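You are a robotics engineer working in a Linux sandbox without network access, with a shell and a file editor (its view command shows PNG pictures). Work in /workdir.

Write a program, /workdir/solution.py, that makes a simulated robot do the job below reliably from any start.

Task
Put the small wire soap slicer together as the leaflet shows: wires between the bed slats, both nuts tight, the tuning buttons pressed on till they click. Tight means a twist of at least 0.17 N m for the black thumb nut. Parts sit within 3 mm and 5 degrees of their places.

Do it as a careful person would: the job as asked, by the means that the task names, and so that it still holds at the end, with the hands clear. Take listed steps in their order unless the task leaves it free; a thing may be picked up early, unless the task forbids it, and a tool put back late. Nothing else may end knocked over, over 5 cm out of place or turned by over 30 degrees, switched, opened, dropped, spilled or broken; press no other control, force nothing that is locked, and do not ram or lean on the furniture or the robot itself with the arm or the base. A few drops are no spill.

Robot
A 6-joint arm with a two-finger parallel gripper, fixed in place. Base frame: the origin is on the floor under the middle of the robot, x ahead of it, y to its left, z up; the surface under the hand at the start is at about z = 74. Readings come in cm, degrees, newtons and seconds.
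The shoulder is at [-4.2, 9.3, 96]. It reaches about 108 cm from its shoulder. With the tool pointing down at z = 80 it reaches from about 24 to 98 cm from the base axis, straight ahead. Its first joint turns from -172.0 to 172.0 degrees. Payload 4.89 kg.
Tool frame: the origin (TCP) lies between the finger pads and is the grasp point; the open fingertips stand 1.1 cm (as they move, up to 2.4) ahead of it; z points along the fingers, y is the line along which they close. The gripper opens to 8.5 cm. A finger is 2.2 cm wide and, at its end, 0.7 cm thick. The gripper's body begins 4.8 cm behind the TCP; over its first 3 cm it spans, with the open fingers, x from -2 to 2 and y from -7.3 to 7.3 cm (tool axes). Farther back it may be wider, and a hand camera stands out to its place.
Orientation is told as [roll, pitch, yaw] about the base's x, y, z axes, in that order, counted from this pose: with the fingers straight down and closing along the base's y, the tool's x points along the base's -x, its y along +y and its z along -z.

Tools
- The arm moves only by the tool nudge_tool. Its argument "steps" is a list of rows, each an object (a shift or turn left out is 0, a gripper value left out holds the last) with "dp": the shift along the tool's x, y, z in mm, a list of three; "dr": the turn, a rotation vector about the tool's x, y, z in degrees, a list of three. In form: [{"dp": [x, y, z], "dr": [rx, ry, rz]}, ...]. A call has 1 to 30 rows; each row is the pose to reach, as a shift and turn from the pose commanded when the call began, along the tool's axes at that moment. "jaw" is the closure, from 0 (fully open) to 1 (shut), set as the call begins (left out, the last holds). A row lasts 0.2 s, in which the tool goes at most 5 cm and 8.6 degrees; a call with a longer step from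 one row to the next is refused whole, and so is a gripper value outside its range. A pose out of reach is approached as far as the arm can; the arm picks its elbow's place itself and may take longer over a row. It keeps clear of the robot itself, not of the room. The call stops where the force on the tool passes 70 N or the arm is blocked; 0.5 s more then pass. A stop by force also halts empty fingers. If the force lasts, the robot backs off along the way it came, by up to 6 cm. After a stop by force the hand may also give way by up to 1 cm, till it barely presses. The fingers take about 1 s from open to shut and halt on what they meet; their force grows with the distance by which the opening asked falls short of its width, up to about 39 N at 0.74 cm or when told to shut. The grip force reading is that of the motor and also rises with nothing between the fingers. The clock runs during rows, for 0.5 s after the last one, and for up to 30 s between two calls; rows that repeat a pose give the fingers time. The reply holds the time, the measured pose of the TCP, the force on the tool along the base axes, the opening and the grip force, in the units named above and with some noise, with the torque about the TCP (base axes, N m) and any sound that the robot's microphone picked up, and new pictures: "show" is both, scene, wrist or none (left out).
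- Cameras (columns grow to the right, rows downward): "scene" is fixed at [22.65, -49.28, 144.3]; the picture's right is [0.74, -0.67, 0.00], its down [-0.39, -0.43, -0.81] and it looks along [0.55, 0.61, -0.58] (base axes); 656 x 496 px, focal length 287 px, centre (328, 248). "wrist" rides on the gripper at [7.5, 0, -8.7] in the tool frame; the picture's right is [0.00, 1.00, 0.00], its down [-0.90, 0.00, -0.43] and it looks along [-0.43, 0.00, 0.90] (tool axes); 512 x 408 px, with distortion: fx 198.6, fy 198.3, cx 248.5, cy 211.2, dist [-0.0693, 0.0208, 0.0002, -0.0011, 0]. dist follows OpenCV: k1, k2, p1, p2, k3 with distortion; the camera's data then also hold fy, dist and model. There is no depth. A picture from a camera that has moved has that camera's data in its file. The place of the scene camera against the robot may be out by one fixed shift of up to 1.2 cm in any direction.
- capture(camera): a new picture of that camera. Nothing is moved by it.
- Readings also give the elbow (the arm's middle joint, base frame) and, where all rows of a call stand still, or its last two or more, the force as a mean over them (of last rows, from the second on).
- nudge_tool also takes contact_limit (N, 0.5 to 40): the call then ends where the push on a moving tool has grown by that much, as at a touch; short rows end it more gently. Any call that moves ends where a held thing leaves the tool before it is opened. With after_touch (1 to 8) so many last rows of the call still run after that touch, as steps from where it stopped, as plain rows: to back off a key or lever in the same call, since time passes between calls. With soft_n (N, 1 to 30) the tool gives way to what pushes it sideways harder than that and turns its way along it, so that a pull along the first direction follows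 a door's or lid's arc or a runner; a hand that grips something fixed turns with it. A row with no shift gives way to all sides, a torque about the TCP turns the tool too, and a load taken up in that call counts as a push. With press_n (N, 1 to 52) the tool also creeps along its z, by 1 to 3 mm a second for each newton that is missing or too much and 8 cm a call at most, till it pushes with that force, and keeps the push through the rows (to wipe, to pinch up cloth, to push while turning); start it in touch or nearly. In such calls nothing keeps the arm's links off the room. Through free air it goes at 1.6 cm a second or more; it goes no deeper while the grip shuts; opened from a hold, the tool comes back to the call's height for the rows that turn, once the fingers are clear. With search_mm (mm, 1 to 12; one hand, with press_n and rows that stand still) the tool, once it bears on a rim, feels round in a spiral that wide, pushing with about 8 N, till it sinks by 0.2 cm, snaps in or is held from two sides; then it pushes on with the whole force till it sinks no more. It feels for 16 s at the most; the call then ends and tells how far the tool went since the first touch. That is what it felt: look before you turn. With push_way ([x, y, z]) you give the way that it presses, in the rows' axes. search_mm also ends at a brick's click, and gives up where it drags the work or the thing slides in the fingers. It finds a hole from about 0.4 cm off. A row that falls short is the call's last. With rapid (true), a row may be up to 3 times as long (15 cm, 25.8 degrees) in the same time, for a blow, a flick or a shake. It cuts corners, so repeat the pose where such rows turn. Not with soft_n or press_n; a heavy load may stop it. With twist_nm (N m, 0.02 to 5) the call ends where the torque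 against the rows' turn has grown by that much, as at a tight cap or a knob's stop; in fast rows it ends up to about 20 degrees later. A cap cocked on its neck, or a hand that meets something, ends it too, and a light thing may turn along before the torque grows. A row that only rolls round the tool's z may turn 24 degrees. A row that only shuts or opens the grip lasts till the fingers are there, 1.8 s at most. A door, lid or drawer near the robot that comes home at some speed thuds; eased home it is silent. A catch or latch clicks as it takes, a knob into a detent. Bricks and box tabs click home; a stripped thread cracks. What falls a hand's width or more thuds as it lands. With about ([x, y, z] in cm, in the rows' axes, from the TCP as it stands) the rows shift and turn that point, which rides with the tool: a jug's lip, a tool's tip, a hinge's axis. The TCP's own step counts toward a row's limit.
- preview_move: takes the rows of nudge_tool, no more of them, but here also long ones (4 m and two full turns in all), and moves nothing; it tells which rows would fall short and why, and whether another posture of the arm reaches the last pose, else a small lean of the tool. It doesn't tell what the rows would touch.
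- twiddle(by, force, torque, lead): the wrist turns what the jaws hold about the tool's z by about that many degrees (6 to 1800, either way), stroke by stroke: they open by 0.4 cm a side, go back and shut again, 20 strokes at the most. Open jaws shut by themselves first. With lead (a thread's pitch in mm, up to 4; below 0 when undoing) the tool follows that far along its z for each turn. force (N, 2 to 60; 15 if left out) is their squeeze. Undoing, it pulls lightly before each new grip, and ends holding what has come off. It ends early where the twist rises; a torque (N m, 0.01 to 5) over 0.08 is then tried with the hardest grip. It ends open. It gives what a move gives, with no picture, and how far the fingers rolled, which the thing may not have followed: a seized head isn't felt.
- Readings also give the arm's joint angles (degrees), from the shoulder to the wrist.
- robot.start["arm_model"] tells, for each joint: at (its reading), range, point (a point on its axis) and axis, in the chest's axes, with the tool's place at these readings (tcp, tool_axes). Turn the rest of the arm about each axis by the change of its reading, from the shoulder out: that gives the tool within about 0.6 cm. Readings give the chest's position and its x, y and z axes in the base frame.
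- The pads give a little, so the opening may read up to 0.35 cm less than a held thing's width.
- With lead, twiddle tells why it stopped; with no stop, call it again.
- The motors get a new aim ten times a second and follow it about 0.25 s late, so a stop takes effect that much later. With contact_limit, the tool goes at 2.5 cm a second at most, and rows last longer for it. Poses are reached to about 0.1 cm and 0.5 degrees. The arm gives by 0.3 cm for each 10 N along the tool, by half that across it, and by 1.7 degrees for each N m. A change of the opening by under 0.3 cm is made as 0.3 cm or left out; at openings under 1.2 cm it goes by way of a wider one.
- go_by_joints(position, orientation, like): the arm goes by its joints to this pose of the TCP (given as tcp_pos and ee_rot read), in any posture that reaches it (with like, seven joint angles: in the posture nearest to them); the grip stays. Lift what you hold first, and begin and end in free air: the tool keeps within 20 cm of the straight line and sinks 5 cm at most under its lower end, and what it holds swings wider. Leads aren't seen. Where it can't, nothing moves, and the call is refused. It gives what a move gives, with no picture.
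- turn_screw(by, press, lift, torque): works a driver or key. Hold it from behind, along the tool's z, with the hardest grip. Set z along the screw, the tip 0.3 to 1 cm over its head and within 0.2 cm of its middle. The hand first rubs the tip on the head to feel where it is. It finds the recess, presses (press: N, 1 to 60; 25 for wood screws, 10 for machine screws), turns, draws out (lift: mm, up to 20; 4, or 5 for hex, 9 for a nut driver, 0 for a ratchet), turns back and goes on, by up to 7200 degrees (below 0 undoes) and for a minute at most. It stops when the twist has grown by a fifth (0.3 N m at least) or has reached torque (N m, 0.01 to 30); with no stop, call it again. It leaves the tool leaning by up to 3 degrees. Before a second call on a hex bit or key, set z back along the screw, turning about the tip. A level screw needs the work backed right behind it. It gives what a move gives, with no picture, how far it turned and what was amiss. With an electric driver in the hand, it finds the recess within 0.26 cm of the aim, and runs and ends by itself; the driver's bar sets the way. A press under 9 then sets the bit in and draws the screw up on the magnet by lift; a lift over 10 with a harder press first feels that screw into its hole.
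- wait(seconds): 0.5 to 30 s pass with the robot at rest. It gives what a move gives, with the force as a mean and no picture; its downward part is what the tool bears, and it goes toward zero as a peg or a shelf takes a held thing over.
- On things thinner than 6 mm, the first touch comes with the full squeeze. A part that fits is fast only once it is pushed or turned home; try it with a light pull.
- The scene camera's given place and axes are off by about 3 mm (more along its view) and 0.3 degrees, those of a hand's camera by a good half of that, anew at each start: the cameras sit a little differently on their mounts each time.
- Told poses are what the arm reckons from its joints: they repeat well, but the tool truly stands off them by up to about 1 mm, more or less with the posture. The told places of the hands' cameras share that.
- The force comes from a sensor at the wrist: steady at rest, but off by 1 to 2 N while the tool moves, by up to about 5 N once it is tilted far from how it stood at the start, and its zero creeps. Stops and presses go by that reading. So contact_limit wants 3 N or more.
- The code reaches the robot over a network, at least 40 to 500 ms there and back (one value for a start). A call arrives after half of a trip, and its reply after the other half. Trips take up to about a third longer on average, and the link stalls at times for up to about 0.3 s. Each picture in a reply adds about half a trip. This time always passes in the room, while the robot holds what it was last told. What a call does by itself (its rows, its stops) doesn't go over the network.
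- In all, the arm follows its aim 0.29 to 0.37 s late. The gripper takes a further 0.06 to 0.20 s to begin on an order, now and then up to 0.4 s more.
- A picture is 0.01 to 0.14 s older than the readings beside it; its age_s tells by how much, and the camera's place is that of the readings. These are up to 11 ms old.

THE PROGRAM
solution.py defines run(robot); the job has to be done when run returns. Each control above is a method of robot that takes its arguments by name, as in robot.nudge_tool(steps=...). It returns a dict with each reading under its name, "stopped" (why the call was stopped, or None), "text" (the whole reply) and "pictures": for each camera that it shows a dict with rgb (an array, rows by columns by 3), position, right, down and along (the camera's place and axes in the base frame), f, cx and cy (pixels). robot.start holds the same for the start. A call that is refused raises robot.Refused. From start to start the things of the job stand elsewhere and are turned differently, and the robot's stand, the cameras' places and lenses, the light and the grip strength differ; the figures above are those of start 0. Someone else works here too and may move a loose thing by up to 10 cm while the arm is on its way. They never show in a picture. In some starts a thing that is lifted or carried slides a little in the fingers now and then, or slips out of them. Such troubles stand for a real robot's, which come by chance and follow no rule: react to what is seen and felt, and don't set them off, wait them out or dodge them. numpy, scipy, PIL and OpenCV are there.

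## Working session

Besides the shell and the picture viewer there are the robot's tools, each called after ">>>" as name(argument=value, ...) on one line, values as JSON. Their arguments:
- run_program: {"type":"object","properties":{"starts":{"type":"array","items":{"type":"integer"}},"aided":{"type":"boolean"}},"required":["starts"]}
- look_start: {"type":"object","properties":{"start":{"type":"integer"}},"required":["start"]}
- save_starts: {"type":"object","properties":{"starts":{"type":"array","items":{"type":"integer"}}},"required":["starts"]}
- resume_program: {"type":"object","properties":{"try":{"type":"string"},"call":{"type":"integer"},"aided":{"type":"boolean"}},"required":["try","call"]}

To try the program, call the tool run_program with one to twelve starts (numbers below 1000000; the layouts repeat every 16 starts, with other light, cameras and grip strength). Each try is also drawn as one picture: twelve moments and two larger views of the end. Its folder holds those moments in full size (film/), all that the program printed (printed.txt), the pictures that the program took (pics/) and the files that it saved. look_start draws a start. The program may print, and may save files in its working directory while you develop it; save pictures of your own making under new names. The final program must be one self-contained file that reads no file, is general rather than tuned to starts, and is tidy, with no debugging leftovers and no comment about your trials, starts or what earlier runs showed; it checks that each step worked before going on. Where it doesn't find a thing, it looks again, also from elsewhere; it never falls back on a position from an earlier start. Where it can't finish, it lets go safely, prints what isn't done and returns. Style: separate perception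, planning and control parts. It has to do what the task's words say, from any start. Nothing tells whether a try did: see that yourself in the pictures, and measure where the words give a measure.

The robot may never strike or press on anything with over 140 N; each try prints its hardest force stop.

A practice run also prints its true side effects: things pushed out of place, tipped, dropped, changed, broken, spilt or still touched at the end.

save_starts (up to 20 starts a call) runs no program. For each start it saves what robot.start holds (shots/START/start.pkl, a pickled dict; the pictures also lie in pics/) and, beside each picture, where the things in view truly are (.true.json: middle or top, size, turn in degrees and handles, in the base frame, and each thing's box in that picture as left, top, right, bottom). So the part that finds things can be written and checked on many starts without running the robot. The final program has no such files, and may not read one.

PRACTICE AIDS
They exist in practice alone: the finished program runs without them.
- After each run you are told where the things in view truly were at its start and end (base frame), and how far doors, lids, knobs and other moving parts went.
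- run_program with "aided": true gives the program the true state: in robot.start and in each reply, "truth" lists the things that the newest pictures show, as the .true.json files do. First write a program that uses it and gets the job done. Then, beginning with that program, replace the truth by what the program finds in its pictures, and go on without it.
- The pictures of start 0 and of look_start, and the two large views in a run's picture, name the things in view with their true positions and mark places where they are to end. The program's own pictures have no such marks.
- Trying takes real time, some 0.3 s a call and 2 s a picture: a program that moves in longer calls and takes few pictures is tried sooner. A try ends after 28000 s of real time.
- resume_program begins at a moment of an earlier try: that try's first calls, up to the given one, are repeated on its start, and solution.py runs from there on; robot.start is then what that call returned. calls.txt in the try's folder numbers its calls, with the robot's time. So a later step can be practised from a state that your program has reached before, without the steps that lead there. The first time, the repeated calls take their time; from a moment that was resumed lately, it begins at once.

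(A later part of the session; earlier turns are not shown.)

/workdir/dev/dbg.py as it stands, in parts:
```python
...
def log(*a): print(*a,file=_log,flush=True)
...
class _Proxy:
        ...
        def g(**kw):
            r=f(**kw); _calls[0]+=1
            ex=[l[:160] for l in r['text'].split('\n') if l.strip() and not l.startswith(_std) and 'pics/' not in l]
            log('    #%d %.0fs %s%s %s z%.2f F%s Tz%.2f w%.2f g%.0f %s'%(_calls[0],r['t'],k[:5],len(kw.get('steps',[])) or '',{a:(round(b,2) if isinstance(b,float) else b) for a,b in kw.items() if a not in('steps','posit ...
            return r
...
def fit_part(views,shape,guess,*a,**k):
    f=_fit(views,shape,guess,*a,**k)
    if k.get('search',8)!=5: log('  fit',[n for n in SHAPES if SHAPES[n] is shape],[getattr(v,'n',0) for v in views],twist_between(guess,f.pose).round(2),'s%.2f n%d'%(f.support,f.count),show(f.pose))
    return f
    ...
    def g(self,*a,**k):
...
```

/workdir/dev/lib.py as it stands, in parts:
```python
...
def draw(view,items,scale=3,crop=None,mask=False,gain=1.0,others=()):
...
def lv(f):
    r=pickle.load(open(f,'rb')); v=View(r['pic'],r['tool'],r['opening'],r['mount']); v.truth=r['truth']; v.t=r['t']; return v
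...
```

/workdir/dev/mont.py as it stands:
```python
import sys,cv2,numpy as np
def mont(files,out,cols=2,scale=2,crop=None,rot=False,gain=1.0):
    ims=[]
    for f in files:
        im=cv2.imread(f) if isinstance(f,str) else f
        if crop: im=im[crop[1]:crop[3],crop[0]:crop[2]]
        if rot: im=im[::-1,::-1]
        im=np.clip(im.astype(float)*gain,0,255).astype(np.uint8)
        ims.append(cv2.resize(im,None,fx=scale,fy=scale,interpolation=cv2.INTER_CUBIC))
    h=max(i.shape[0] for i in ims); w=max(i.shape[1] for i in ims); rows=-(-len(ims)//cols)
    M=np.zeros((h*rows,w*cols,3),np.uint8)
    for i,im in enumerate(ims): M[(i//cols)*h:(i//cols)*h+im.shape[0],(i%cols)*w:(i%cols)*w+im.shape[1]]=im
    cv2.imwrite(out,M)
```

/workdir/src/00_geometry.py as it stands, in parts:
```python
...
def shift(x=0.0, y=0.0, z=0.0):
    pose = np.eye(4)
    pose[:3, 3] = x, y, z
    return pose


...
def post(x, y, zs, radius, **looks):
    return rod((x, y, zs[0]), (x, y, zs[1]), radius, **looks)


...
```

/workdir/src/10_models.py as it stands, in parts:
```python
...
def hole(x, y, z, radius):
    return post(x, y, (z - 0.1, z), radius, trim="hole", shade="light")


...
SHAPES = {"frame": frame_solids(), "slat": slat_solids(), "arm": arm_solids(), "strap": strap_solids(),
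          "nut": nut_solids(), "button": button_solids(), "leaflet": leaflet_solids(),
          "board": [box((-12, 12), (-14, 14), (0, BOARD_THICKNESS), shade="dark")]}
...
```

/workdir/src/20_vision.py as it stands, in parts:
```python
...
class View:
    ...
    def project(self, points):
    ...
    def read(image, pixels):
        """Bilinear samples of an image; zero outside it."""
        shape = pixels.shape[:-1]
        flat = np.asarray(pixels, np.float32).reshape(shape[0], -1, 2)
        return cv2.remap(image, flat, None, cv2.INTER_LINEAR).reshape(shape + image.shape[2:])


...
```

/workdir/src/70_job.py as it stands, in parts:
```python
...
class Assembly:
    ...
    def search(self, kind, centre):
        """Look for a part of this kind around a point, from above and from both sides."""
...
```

```bash
cd /workdir; grep -v "^    #" runs/021_start43/log.txt | cut -c1-150 | sed 's/  */ /g'; tail -22 runs/021_start43/log.txt | cut -c1-170
```

```text
> survey
 fit ['frame'] [6, 7, 8, 1, 2, 3, 4, 5] [-0.12 0.13 0.01 0.02 0.03 0.05] s0.85 n3852 [55.82 44.10 74.10|-46.3 0.0]
mount [ 0.05 0.02 -0.02 -0.17 0.1 0.01] missing []
 frame [55.82 44.10 74.10|-46.3 0.0]
 leaflet [75.54 71.05 74.11|-45.9 0.0]
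 board [77.15 26.19 74.09|135.0 0.0]
 board [35.51 64.62 74.10|143.3 0.0]
 slat [78.55 34.24 74.91|-45.1 0.0]
 slat [81.88 30.92 74.91|-45.0 0.0]
 slat [85.21 27.59 74.91|-45.1 0.0]
 slat [88.54 24.26 74.90|-45.0 0.0]
 slat [75.24 37.56 74.91|-45.0 0.0]
 arm [37.78 67.71 74.95|-36.6 0.0]
 button [35.87 51.30 74.90|-0.0 0.0]
 button [31.45 54.58 74.91|-0.0 0.0]
 strap [60.14 20.92 74.60|103.6 7.4]
 button [22.67 61.15 74.90|-0.0 0.0]
 nut [77.55 14.55 74.90|0.0 0.0]
 button [25.86 59.42 74.91|-0.0 0.0]
 strap [89.47 13.27 74.10|43.9 0.0]
 nut [64.68 25.75 74.90|0.0 0.0]
> install slat [-5.72 -1.36 2.20|0.0 0.0]
> pick slat[75.24 37.56 74.91|-45.0 0.0] [-5.72 -1.36 2.20|0.0 0.0]
 fit ['slat'] [9] [-0.04 0.06 0. 0. -0. 0.09] s0.91 n195 [75.26 37.63 74.91|-44.9 0.0]
> lower_onto [-5.72 -1.36 2.20|0.0 0.0]
 fit ['slat'] [10] [-0.02 0.06 0.04 -0.12 0.26 -0.03] s0.95 n150 [50.94 47.32 78.38|-46.2 0.2]
 fit ['frame'] [10] [-0.01 0.05 0. -0. -0. 0.11] s0.75 n172 [55.85 44.14 74.11|-46.2 0.0]
< lower_onto 0.05 [-0.06 -0.01 0.05 0.01 0.17 -0.07]
> release [-5.72 -1.36 2.20|0.0 0.0]
> inspect slat[50.91 47.33 76.31|-46.2 0.0]
 fit ['frame'] [11] [ 0. -0.01 -0. -0.01 -0.01 0.02] s0.76 n237 [55.85 44.14 74.10|-46.1 0.0]
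 fit ['slat'] [11] [-0.06 -0.02 0.07 -0.24 -0.37 -0.09] s0.84 n189 [50.85 47.35 76.37|-46.2 0.5]
< inspect (0.8369366713407888, np.float64(0.09449377983710339), np.float64(0.44982806945437565))
> install slat [-2.86 -1.36 2.20|0.0 0.0]
> pick slat[78.55 34.24 74.91|-45.1 0.0] [-2.86 -1.36 2.20|0.0 0.0]
 fit ['slat'] [12] [-0.01 0.06 0. 0. -0. 0.06] s0.91 n195 [78.58 34.29 74.91|-45.0 0.0]
> lower_onto [-2.86 -1.36 2.20|0.0 0.0]
 fit ['slat'] [13] [-0.02 0.07 0.05 -0.12 0.51 0.06] s1.00 n140 [52.97 45.26 78.35|-46.1 0.2]
 fit ['frame'] [13] [ 0.02 -0.02 0. -0.01 -0.01 -0.13] s0.85 n296 [55.85 44.11 74.11|-46.3 0.1]
< lower_onto 0.05 [ 0.02 0.03 0.05 -0.18 0.24 0.13]
> release [-2.86 -1.36 2.20|0.0 0.0]
> inspect slat[52.89 45.24 76.31|-46.3 0.1]
 fit ['frame'] [14] [-0.03 0.01 0. -0.01 -0.01 -0. ] s0.85 n363 [55.83 44.14 74.11|-46.3 0.1]
 fit ['slat'] [14] [ 0.02 0.04 0.03 0.07 -0.1 0.09] s0.95 n129 [52.92 45.28 76.34|-46.2 0.1]
< inspect (0.953468628610847, np.float64(0.05692284046297221), np.float64(0.15353801959512672))
> install slat [0.00 -1.36 2.20|0.0 0.0]
> pick slat[81.88 30.92 74.91|-45.0 0.0] [0.00 -1.36 2.20|0.0 0.0]
 fit ['slat'] [15] [-0.03 0.07 0. 0. -0. 0.04] s0.90 n195 [81.91 30.99 74.91|-45.0 0.0]
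> lower_onto [0.00 -1.36 2.20|0.0 0.0]
 fit ['slat'] [16] [-0. 0.05 0.04 -0.14 0.27 0.03] s1.00 n143 [54.88 43.23 78.34|-46.2 0.1]
 fit ['frame'] [16] [ 0.01 -0.03 -0. 0. -0. -0.03] s0.82 n243 [55.82 44.11 74.11|-46.3 0.1]
< lower_onto 0.04 [ 0. 0.05 0.04 -0.09 0.01 0.14]
> release [0.00 -1.36 2.20|0.0 0.0]
> inspect slat[54.84 43.17 76.31|-46.3 0.1]
 fit ['frame'] [17] [-0.01 0. -0.02 -0.02 -0. 0.03] s0.85 n293 [55.82 44.11 74.09|-46.3 0.1]
 fit ['slat'] [17] [-0.02 0.03 0.05 -0.3 0.11 -0.07] s0.95 n129 [54.85 43.21 76.35|-46.3 0.4]
< inspect (0.9486302589864734, np.float64(0.06586266153729897), np.float64(0.32254114594754923))
> install slat [2.86 -1.36 2.20|0.0 0.0]
> pick slat[85.21 27.59 74.91|-45.1 0.0] [2.86 -1.36 2.20|0.0 0.0]
 fit ['slat'] [18] [-0.04 0.07 0. 0. -0. 0.13] s0.90 n195 [85.23 27.67 74.90|-45.0 0.0]
> lower_onto [2.86 -1.36 2.20|0.0 0.0]
 fit ['slat'] [19] [-0.02 0.08 0.04 -0.16 0.41 0. ] s0.99 n140 [56.71 41.14 78.38|-46.1 0.5]
 fit ['frame'] [19] [-0.07 0. 0.02 0. -0.02 -0.13] s0.78 n170 [55.78 44.16 74.11|-46.4 0.1]
< lower_onto 0.03 [ 0.02 0.03 0.03 -0.09 -0.12 -0.3 ]
> release [2.86 -1.36 2.20|0.0 0.0]
> inspect slat[56.76 41.16 76.32|-46.4 0.1]
 fit ['frame'] [20] [ 0.07 0.01 -0.01 -0.01 0. 0.11] s0.84 n206 [55.83 44.11 74.10|-46.3 0.1]
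 fit ['slat'] [20] [-0.04 -0.01 0.02 0.01 0.28 -0.38] s0.96 n128 [56.79 41.13 76.33|-46.7 0.2]
< inspect (0.9609375, np.float64(0.048740121666436605), np.float64(0.4749895336391495))
> install slat [5.72 -1.36 2.20|0.0 0.0]
> pick slat[88.54 24.26 74.90|-45.0 0.0] [5.72 -1.36 2.20|0.0 0.0]
 fit ['slat'] [21] [-0.03 0.05 -0. -0. -0. 0.17] s0.93 n189 [88.56 24.32 74.90|-44.9 0.0]
> lower_onto [5.72 -1.36 2.20|0.0 0.0]
 fit ['slat'] [22] [-0.06 0.05 0.06 -0.06 0.01 -0. ] s0.98 n138 [58.72 39.21 78.35|-45.7 0.3]
 fit ['frame'] [22] [-0.06 0.03 0.01 0.01 -0.02 -0.09] s0.77 n156 [55.81 44.17 74.12|-46.4 0.1]
< lower_onto 0.04 [ 0.09 -0.02 0.04 0.11 -0.1 0.18]
> release [5.72 -1.36 2.20|0.0 0.0]
> inspect slat[58.77 39.10 76.33|-46.4 0.1]
 fit ['frame'] [23] [-0.05 -0.04 0.02 0. -0.02 0.03] s0.88 n200 [55.75 44.18 74.13|-46.3 0.1]
 fit ['slat'] [23] [ 0.09 0.03 0.04 -0.26 0.19 0.04] s0.95 n132 [58.80 39.06 76.39|-46.3 0.3]
< inspect (0.946969696969697, np.float64(0.10426505156505973), np.float64(0.32226948080688117))
> install arm [0.00 -1.70 2.60|0.0 0.0]
> pick arm[37.78 67.71 74.95|-36.6 0.0] [0.00 -1.70 2.60|0.0 0.0]
 fit ['arm'] [24] [-0.01 0.01 0.02 -0.02 0. -0.09] s0.86 n489 [37.77 67.72 74.92|-36.7 0.0]
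> lower_onto [0.00 -1.70 2.60|0.0 0.0]
 fit ['arm'] [25] [ 0. 0.06 -0.02 -0.09 -0.11 0.11] s0.85 n423 [54.60 43.06 80.14|-46.5 0.1]
 fit ['frame'] [25] [ 0.14 -0.04 -0. 0. 0.01 0.08] s0.87 n145 [55.82 44.05 74.13|-46.3 0.1]
< lower_onto -0.01 [ 0.02 0.04 -0.01 -0.02 -0.01 -0.03]
> release [0.00 -1.70 2.60|0.0 0.0]
> inspect arm[54.59 42.88 76.74|-46.3 0.1]
 fit ['frame'] [26] [-0.02 -0.01 0. 0. 0.01 0.12] s0.89 n251 [55.80 44.06 74.14|-46.1 0.1]
 fit ['arm'] [26] [ 0.04 0. 0.02 -0.09 0.11 -0.24] s0.87 n437 [54.60 42.86 76.76|-46.4 0.2]
< inspect (0.8678910990326779, np.float64(0.042968580364312524), np.float64(0.2789644508102123))
> install strap [-10.40 7.30 4.00|0.0 0.0]
> pick strap[60.14 20.92 74.60|103.6 7.4] [-10.40 7.30 4.00|0.0 0.0]
 fit ['strap'] [27, 28] [ 0.05 -0. 0.06 0.08 -1.11 0.04] s0.86 n208 [60.13 20.97 74.66|103.8 7.5]
> lower_onto [-10.40 7.30 4.00|0.0 0.0]
 fit ['strap'] [29] [0.04 0. 0.01 1.24 0.04 0.16] s0.81 n78 [53.84 56.49 80.49|-46.2 1.2]
 fit ['frame'] [29] [-0.04 0.01 -0. 0. -0. -0.15] s0.94 n106 [55.78 44.10 74.14|-46.3 0.1]
< lower_onto 0.05 [ 0.01 -0.01 0.05 0.11 0.04 0.05]
> release [-10.40 7.30 4.00|0.0 0.0]
> inspect strap[53.87 56.67 78.11|-46.3 0.1]
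 fit ['frame'] [30] [-0.03 0.02 -0. -0. 0. 0.1 ] s0.90 n165 [55.77 44.14 74.13|-46.2 0.1]
 fit ['strap'] [30] [ 0.02 -0.02 -0.08 -0.15 -0.01 -0.09] s0.64 n80 [53.84 56.68 78.03|-46.3 0.2]
< inspect (0.6372393533017074, np.float64(0.08176165561111799), np.float64(0.17865852782931793))
> install strap [10.40 7.30 4.00|0.0 0.0]
> pick strap[89.47 13.27 74.10|43.9 0.0] [10.40 7.30 4.00|0.0 0.0]
 fit ['strap'] [31] [ 0.04 0.05 0. -0. 0. -0.29] s0.94 n100 [89.46 13.34 74.11|43.6 0.0]
> lower_onto [10.40 7.30 4.00|0.0 0.0]
 fit ['strap'] [32] [ 0.04 0.05 0. 0.24 0.05 -0.03] s0.98 n58 [68.25 41.69 80.55|-46.5 0.3]
 fit ['frame'] [32] [ 0.05 0.05 0.02 0. 0.03 -0.14] s0.90 n113 [55.84 44.14 74.15|-46.3 0.1]
< lower_onto -0.07 [-0.02 0. -0.07 0. -0.18 -0.09]
> release [10.40 7.30 4.00|0.0 0.0]
> inspect strap[68.30 41.66 78.15|-46.3 0.1]
 fit ['frame'] [33] [-0.1 -0.03 0.01 -0.01 0. 0.22] s0.88 n156 [55.75 44.18 74.16|-46.1 0.1]
 fit ['strap'] [33] [ 0.09 0.16 0.08 0.13 -0.13 -0.06] s0.77 n94 [68.40 41.80 78.24|-46.2 0.2]
< inspect (0.7749230407722537, np.float64(0.19998290228449261), np.float64(0.1920299711415575))
> install nut [-10.40 9.90 4.90|0.0 0.0]
> pick nut[64.68 25.75 74.90|0.0 0.0] [-10.40 9.90 4.90|162.0 0.0]
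 fit ['nut'] [34] [ 0.01 0.03 -0. -0. 0. -0.02] s0.55 n70 [64.69 25.78 74.90|-0.0 0.0]
> lower_onto [-10.40 9.90 5.41|162.0 0.0]
 fit ['nut'] [35] [-0.08 -0.06 -0.04 0.07 0.9 0. ] s0.74 n41 [55.72 58.48 80.99|116.0 0.8]
 fit ['frame'] [35] [ 0.17 -0.04 0.01 0. 0.01 -0.15] s0.82 n93 [55.84 44.03 74.16|-46.3 0.1]
< lower_onto -0.04 [ 0.01 -0.01 -0.04 0.22 0.03 0.26]
> screw_down [-10.40 9.90 4.90|0.0 0.0]
> tighten
< tighten False
> tighten
< tighten True
> release [-10.40 9.90 4.90|162.0 0.0]
> inspect nut[55.81 58.40 79.04|115.7 0.1]
 fit ['frame'] [36] [-0.02 -0.02 -0. 0.01 -0. -0.1 ] s0.77 n97 [55.81 44.03 74.16|-46.4 0.1]
 fit ['nut'] [36] [ 0.11 -0.02 -0.23 0.44 0.85 0. ] s0.77 n70 [55.77 58.51 78.81|115.6 1.0]
< inspect (0.7714285714285715, np.float64(0.2584712379967226), np.float64(0.9548056001487326))
> install nut [10.40 9.90 4.90|0.0 0.0]
> pick nut[77.55 14.55 74.90|0.0 0.0] [10.40 9.90 4.90|108.0 0.0]
 fit ['nut'] [37] [-0.7 0.5 -0. 0. -0. 0. ] s0.03 n70 [76.86 15.05 74.90|0.0 0.0]
! pick Mishap('a nut is not where it was')
> search nut [77.555 14.548 74.901]
> pick nut[83.69 21.48 74.90|-0.0 0.0] [10.40 9.90 4.90|108.0 0.0]
 fit ['nut'] [40] [ 0.04 -0.01 -0. -0. 0. 0. ] s0.48 n70 [83.72 21.47 74.90|-0.0 0.0]
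! pick Mishap('a nut is not where it was')
> search nut [83.686 21.485 74.901]
> pick nut[83.70 21.48 74.91|0.0 0.0] [10.40 9.90 4.90|108.0 0.0]
 fit ['nut'] [43] [ 0.02 -0.01 0. -0. 0. 0.01] s0.53 n70 [83.72 21.48 74.90|0.0 0.0]
> lower_onto [10.40 9.90 5.41|108.0 0.0]
 fit ['nut'] [44] [-0.01 -0.04 -0.04 0.05 1.55 0. ] s0.71 n42 [70.16 43.32 81.00|61.7 1.8]
 fit ['frame'] [44] [-0.04 0.04 -0.01 -0. -0. 0.13] s0.85 n99 [55.81 44.09 74.16|-46.2 0.1]
< lower_onto -0.01 [ 0.07 -0.04 -0.01 -0.11 -0.03 -0.08]
> screw_down [10.40 9.90 4.90|0.0 0.0]
> tighten
< tighten False
> tighten
< tighten False
> tighten
< tighten True
> release [10.40 9.90 4.90|108.0 0.0]
> inspect nut[70.15 43.44 79.06|61.8 0.1]
 fit ['frame'] [45] [ 0.06 0.01 -0. -0. 0. 0. ] s0.84 n125 [55.86 44.05 74.15|-46.2 0.1]
 fit ['nut'] [45] [ 0.06 -0.02 -0.24 -0.22 0.87 0. ] s0.80 n70 [70.25 43.45 78.82|61.8 1.0]
< inspect (0.8, np.float64(0.24567579035747622), np.float64(0.8934646081124347))
> install button [-4.29 -9.80 4.80|0.0 0.0]
> pick button[35.87 51.30 74.90|-0.0 0.0] [-4.29 -9.80 4.80|0.0 0.0]
 fit ['button'] [46] [0. 0.01 0. 0. 0. 0. ] s0.79 n38 [35.87 51.30 74.90|-0.0 0.0]
> lower_onto [-4.29 -9.80 5.50|135.0 0.0]
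 fit ['button'] [47] [ 0.02 -0. -0.04 0. -0.17 -0. ] s0.92 n13 [45.83 40.37 81.03|88.7 0.1]
 fit ['frame'] [47] [-0.04 0.11 -0.01 0. 0. -0.27] s0.76 n82 [55.91 44.16 74.15|-46.5 0.1]
< lower_onto 0.02 [ 0.03 0.06 0.02 -0. -0.05 0.19]
> release [-4.29 -9.80 4.80|135.0 0.0]
> press_button button[45.85 40.53 78.95|88.5 0.1]
! press_button RuntimeError('the hand did not arrive')
! install RuntimeError('the hand did not arrive')
    #412 780s nudge3  z12.04 F[-0.2  0.4 -1.2] Tz0.00 w2.75 g0 
> press_button button[45.85 40.53 78.95|88.5 0.1]
    #413 782s nudge3 {'jaw': 1.0} z12.04 F[-0.2  0.3 -1.1] Tz-0.01 w0.00 g36 
    #414 783s go_by  z10.18 F[-0.4  0.5 -0.2] Tz0.00 w0.00 g36 
    #415 786s nudge10 {'contact_limit': 4} z8.91 F[-0.5  0.5 -0.1] Tz-0.01 w0.00 g35 ["stopped in row 10: the force on the tool changed by as much as was asked; the comma
    #416 786s nudge1  z8.89 F[-1.1  0.1  4. ] Tz-0.02 w0.00 g35 
    #417 787s nudge1  z8.89 F[-1.8 -0.2  6.8] Tz0.00 w0.00 g35 
    #418 788s nudge1  z8.88 F[-2.2 -0.6  9.2] Tz-0.01 w0.00 g35 
    #419 789s nudge1  z8.86 F[-3.1 -1.3 13.8] Tz-0.02 w0.00 g35 
    #420 790s nudge1  z8.86 F[-2.7  0.6 16.1] Tz0.00 w0.00 g35 
    #421 791s nudge1  z8.75 F[-4.7 -2.2 20.2] Tz-0.01 w0.00 g35 ['heard: snap']
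    #422 791s nudge1  z8.75 F[-4.7 -2.4 22.6] Tz-0.02 w0.00 g34 
    #423 792s nudge1  z8.74 F[-5.5 -3.  27.1] Tz-0.01 w0.00 g35 
    #424 793s nudge1  z8.74 F[-6.3 -3.2 29.7] Tz-0.01 w0.00 g35 
    #425 794s nudge1  z8.74 F[-6.7 -3.8 32.1] Tz-0.03 w0.00 g35 
    #426 795s nudge1  z8.73 F[-7.8 -4.2 36.7] Tz-0.03 w0.00 g35 
    #427 796s nudge1  z8.73 F[-7.  -2.2 38.8] Tz-0.02 w0.00 g35 
    #428 796s nudge1  z8.73 F[-9.1 -4.9 43.9] Tz-0.01 w0.00 g35 
    #429 797s nudge1  z8.73 F[-8.5 -3.1 45.9] Tz-0.03 w0.00 g35 
    #430 798s nudge1  z8.72 F[-9.4 -3.4 50.6] Tz-0.03 w0.00 g35 
! press_button RuntimeError('the hand did not arrive')
! install RuntimeError('the hand did not arrive')
```

```bash
cd /workdir; L=runs/021_start43/log.txt; python - <<'EOF'
import re
L=open('/workdir/runs/021_start43/log.txt').read().split('\n')
on=False;out=[]
for l in L:
    if l.startswith('> screw_down'): on=True; out.append('\nSCREW')
    elif l.startswith('> release'): on=False
    elif on:
        m=re.search(r'#(\d+) (\d+)s (\w+) (\{.*\})? z([\d.]+) F\[(.*?)\] Tz(\S+) w(\S+) g(\d+) (.*)',l)
        if m:
            if 'twist_nm' in l: out.append('[z%s Fz%s T%s w%s%s]'%(m[5],m[6].split()[2],m[7],m[8],' STOP '+m[10][2:18] if m[10] else ''))
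            elif m[3]=='nudge1': out.append(m[7])
        else: out.append('\n'+l)
print(' '.join(out))
EOF
grep -A9 "lower_onto \[-4.29" $L | cut -c1-200; grep -A8 "lower_onto \[-10.40 9.90" $L | cut -c1-200
cat > /tmp/a.py <<'EOF'
exec(open('/workdir/dev/lib.py').read())
R='runs/021_start43/v%03d.pkl'
def near(v,p,r=45):
    q=v.project(p).astype(int); return (max(q[0]-r,0),max(q[1]-r,0),q[0]+r,q[1]+r)
ims=[]
for n,k,p in ((34,'nut',(64.69,25.78,74.9)),(40,'nut',(83.72,21.47,74.9)),(35,'nut',(55.72,58.48,80.99)),(36,'nut',(55.77,58.51,78.85)),(46,'button',(35.87,51.3,74.9)),(47,'button',(45.83,40.37,81.03))):
    v=lv(R%n); ims.append(draw(v,[(SHAPES[k],shift(*p))],scale=5,crop=near(v,np.array(p)+(0,0,.7)),gain=1.6))
mont(ims,'pics/a.png',3,1)
EOF
python /tmp/a.py
```

```text
SCREW [z8.28 Fz-0.5 T-0.05 w2.43 STOP stopped in row 3] 
> tighten 0.00 -0.01 -0.01 0.00 0.01 -0.01 0.00 0.00 -0.01 0.01 0.01 0.01 0.00 0.00 0.02 0.02 0.00 0.00 0.01 0.01 0.01 -0.01 0.00 0.01 0.02 -0.01 0.00 -0.01 0.01 
< tighten False [z8.23 Fz-0.3 T-0.01 w2.43] [z8.18 Fz-0.6 T0.00 w2.43] [z8.15 Fz-0.2 T0.00 w2.43] [z8.09 Fz-0.5 T0.00 w2.43] [z8.06 Fz-0.3 T0.00 w2.43] [z8.05 Fz0. T-0.01 w2.40] [z8.07 Fz0.5 T0.03 w2.40] [z8.01 Fz-0.4 T0.00 w2.40] [z8.00 Fz-0.6 T0.00 w2.40] [z8.00 Fz-0.5 T0.00 w2.40] [z7.95 Fz0.1 T0.01 w2.40] [z7.95 Fz-0.2 T0.00 w2.40] [z7.88 Fz-1. T-0.02 w2.43] [z7.89 Fz-0.1 T-0.03 w2.40] [z7.91 Fz0.3 T0.00 w2.43] [z7.83 Fz-0.7 T-0.01 w2.43] [z7.82 Fz-0.3 T0.00 w2.43] [z7.77 Fz0.5 T0.00 w2.43] [z7.75 Fz-0.5 T0.00 w2.43] [z7.70 Fz-0.3 T0.02 w2.43] [z7.72 Fz-0.5 T-0.03 w2.43] [z7.70 Fz-1.2 T-0.04 w2.43] [z7.70 Fz-0.3 T-0.12 w2.43 STOP stopped in row 1] 
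> tighten 0.12 0.14 0.20 0.28 0.27 
< tighten True 
SCREW [z8.47 Fz-0.2 T-0.03 w2.40 STOP stopped in row 2] 
> tighten -0.02 -0.02 -0.01 -0.02 -0.01 0.00 -0.02 -0.02 -0.02 -0.03 -0.01 -0.02 -0.02 -0.01 -0.02 -0.01 -0.02 -0.03 0.00 0.01 0.01 0.02 0.03 0.02 0.00 0.02 0.02 0.02 0.00 
< tighten False [z8.19 Fz-0.3 T0.01 w2.43] [z8.24 Fz-0.4 T0.03 w2.43] [z8.21 Fz0.5 T0.00 w2.43] [z8.15 Fz0. T0.00 w2.43] [z8.12 Fz-0.5 T0.00 w2.40] [z8.10 Fz-0.1 T0.02 w2.40] [z8.10 Fz-0.2 T0.02 w2.40] [z8.08 Fz0.4 T-0.01 w2.40] [z8.05 Fz-0.2 T0.01 w2.40] [z8.00 Fz-0.4 T0.01 w2.40] [z8.01 Fz0.6 T0.01 w2.43] [z7.97 Fz0.2 T-0.03 w2.43] [z7.94 Fz0.2 T0.01 w2.43] [z7.90 Fz0. T0.00 w2.43] [z7.84 Fz0.2 T0.01 w2.43] [z7.86 Fz-0.2 T0.00 w2.43] [z7.80 Fz0.6 T0.01 w2.43] [z7.79 Fz0.6 T0.00 w2.43] [z7.79 Fz1.2 T0.00 w2.43] [z7.76 Fz-0.6 T-0.05 w2.43] [z7.71 Fz0.2 T0.01 w2.43] [z7.72 Fz-0.5 T0.00 w2.43] [z7.70 Fz-0.3 T0.01 w2.43] [z7.77 Fz-0.5 T-0.05 w2.43 STOP stopped in row 7] 
> tighten 0.06 0.10 0.11 0.11 0.20 0.14 0.33 
< tighten False [z7.79 Fz1.1 T-0.24 w2.43 STOP stopped in row 4] 
> tighten 0.30 0.32 
< tighten True
> lower_onto [-4.29 -9.80 5.50|135.0 0.0]
    #407 774s nudge14  z9.86 F[-0.2  0.1  0.1] Tz-0.02 w1.76 g46 
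    #408 775s nudge1 {'show': 'wrist'} z9.86 F[-0.3  0.2 -0.2] Tz-0.02 w1.76 g45 
  fit ['button'] [47] [ 0.02 -0.   -0.04  0.   -0.17 -0.  ] s0.92 n13 [45.83 40.37 81.03|88.7 0.1]
  fit ['frame'] [47] [-0.04  0.11 -0.01  0.    0.   -0.27] s0.76 n82 [55.91 44.16 74.15|-46.5 0.1]
    #409 776s go_by  z9.56 F[-1.   0.1 -0.1] Tz-0.01 w1.76 g45 
    #410 777s nudge5 {'contact_limit': 5} z8.51 F[-1.4 -1.   0.5] Tz0.00 w1.76 g44 ["stopped in row 5: the force on the tool changed by as much as was asked; the commanded pose now lies on the row's l
< lower_onto 0.02 [ 0.03  0.06  0.02 -0.   -0.05  0.19]
> release [-4.29 -9.80 4.80|135.0 0.0]
    #411 779s nudge3 {'jaw': 0.68} z8.51 F[-0.8  0.3  0. ] Tz-0.01 w2.75 g0 
> lower_onto [-10.40 9.90 5.41|162.0 0.0]
    #132 258s nudge24  z9.79 F[0.2 0.4 0. ] Tz-0.01 w2.43 g45 
    #133 259s nudge1 {'show': 'wrist'} z9.75 F[0.1 0.2 0. ] Tz-0.01 w2.43 g45 
  fit ['nut'] [35] [-0.08 -0.06 -0.04  0.07  0.9   0.  ] s0.74 n41 [55.72 58.48 80.99|116.0 0.8]
  fit ['frame'] [35] [ 0.17 -0.04  0.01  0.    0.01 -0.15] s0.82 n93 [55.84 44.03 74.16|-46.3 0.1]
    #134 260s go_by  z9.44 F[0.3 0.5 0.1] Tz-0.02 w2.43 g45 
    #135 261s nudge5 {'contact_limit': 5} z8.28 F[-0.1  0.8  0.1] Tz-0.03 w2.43 g45 ["stopped in row 5: the force on the tool changed by as much as was asked; the commanded pose now lies on the row's 
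< lower_onto -0.04 [ 0.01 -0.01 -0.04  0.22  0.03  0.26]
> screw_down [-10.40 9.90 4.90|0.0 0.0]
```

View /workdir/pics/a.png

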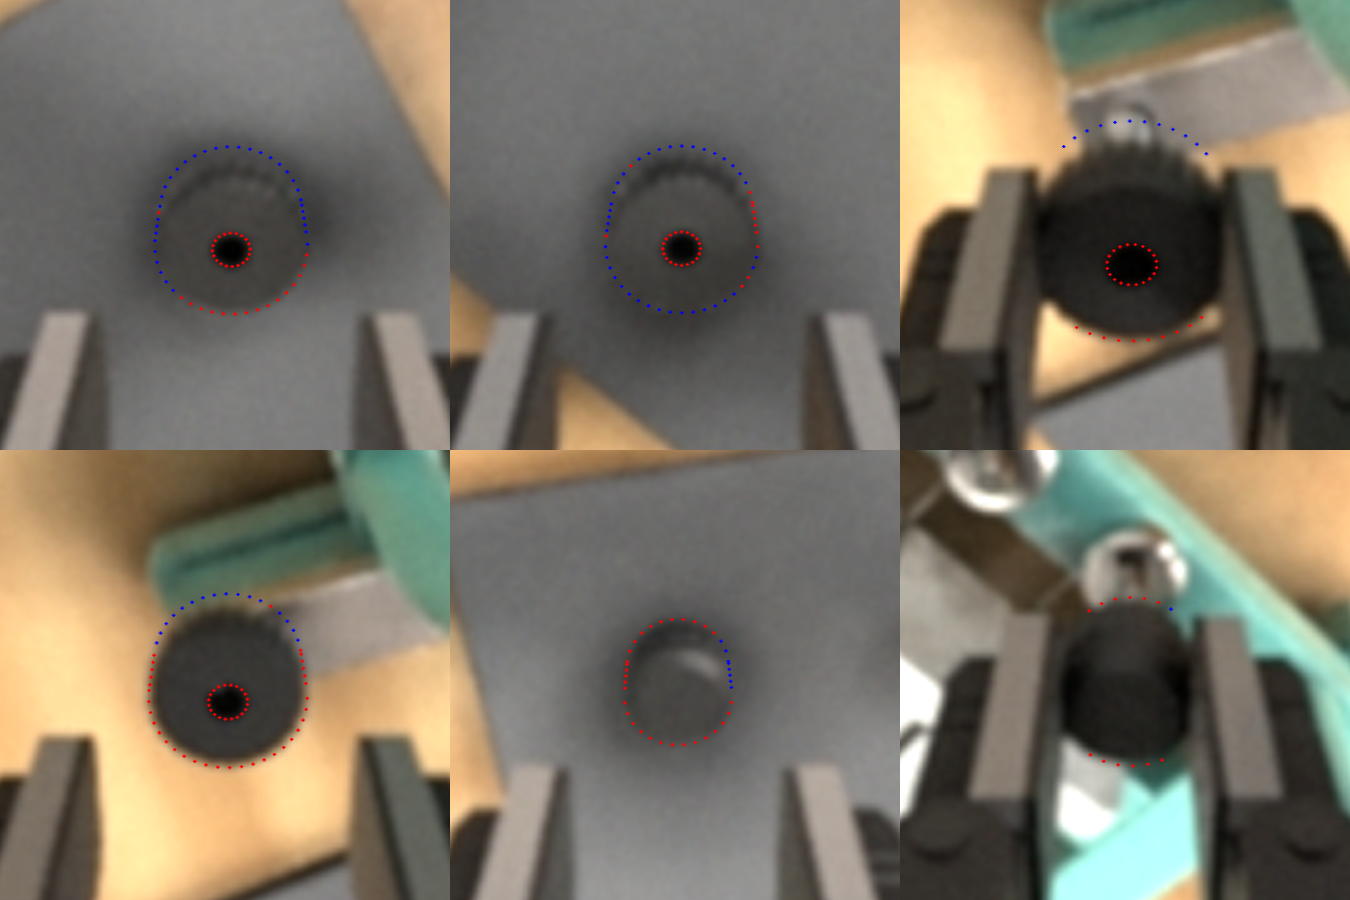

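```bash
cd /workdir; cat > /tmp/a.py <<'EOF'
exec(open('/workdir/dev/lib.py').read())
R='runs/021_start43/v%03d.pkl'
for lo in (0.3,0.4,0.5,0.6,0.7):
  for r in (1.22,1.26):
    sh=[post(0,0,(lo,1.5),r,shade='dark',fillet=.08),hole(0,0,1.5,.31)]
    print(lo,r,[round(fit_part([lv(R%n)],sh,shift(*p),(1,1,.03,.1,.1,1)).support,2) for n,p in ((34,(64.69,25.78,74.9)),(40,(83.72,21.47,74.9)),(35,(55.72,58.48,80.99)),(36,(55.77,58.51,78.95)),(44,(70.16,43.32,81.0)),(45,(70.2,43.45,78.95)))])
EOF
python /tmp/a.py; python - <<'EOF'
import pickle,glob
for l in open('/workdir/runs/021_start43/calls.txt').read().split('\n')[:3]: print(l)
EOF
```

```text
0.3 1.22 [0.56, 0.59, 0.98, 0.88, 1.0, 0.85]
0.3 1.26 [0.56, 0.6, 0.76, 0.82, 0.72, 0.81]
0.4 1.22 [0.66, 0.62, 1.0, 0.98, 1.0, 0.89]
0.4 1.26 [0.57, 0.65, 0.98, 0.94, 0.95, 0.84]
0.5 1.22 [0.75, 0.65, 1.0, 1.0, 1.0, 0.91]
0.5 1.26 [0.59, 0.65, 1.0, 0.98, 0.97, 0.88]
0.6 1.22 [0.75, 0.65, 0.85, 0.98, 0.77, 0.98]
0.6 1.26 [0.68, 0.69, 0.97, 0.95, 1.0, 0.91]
0.7 1.22 [0.76, 0.56, 0.78, 0.98, 0.77, 1.0]
0.7 1.26 [0.72, 0.7, 0.82, 0.95, 0.72, 0.97]
1 1.5 s nudge_tool
2 4.7 s nudge_tool
3 5.6 s nudge_tool
```

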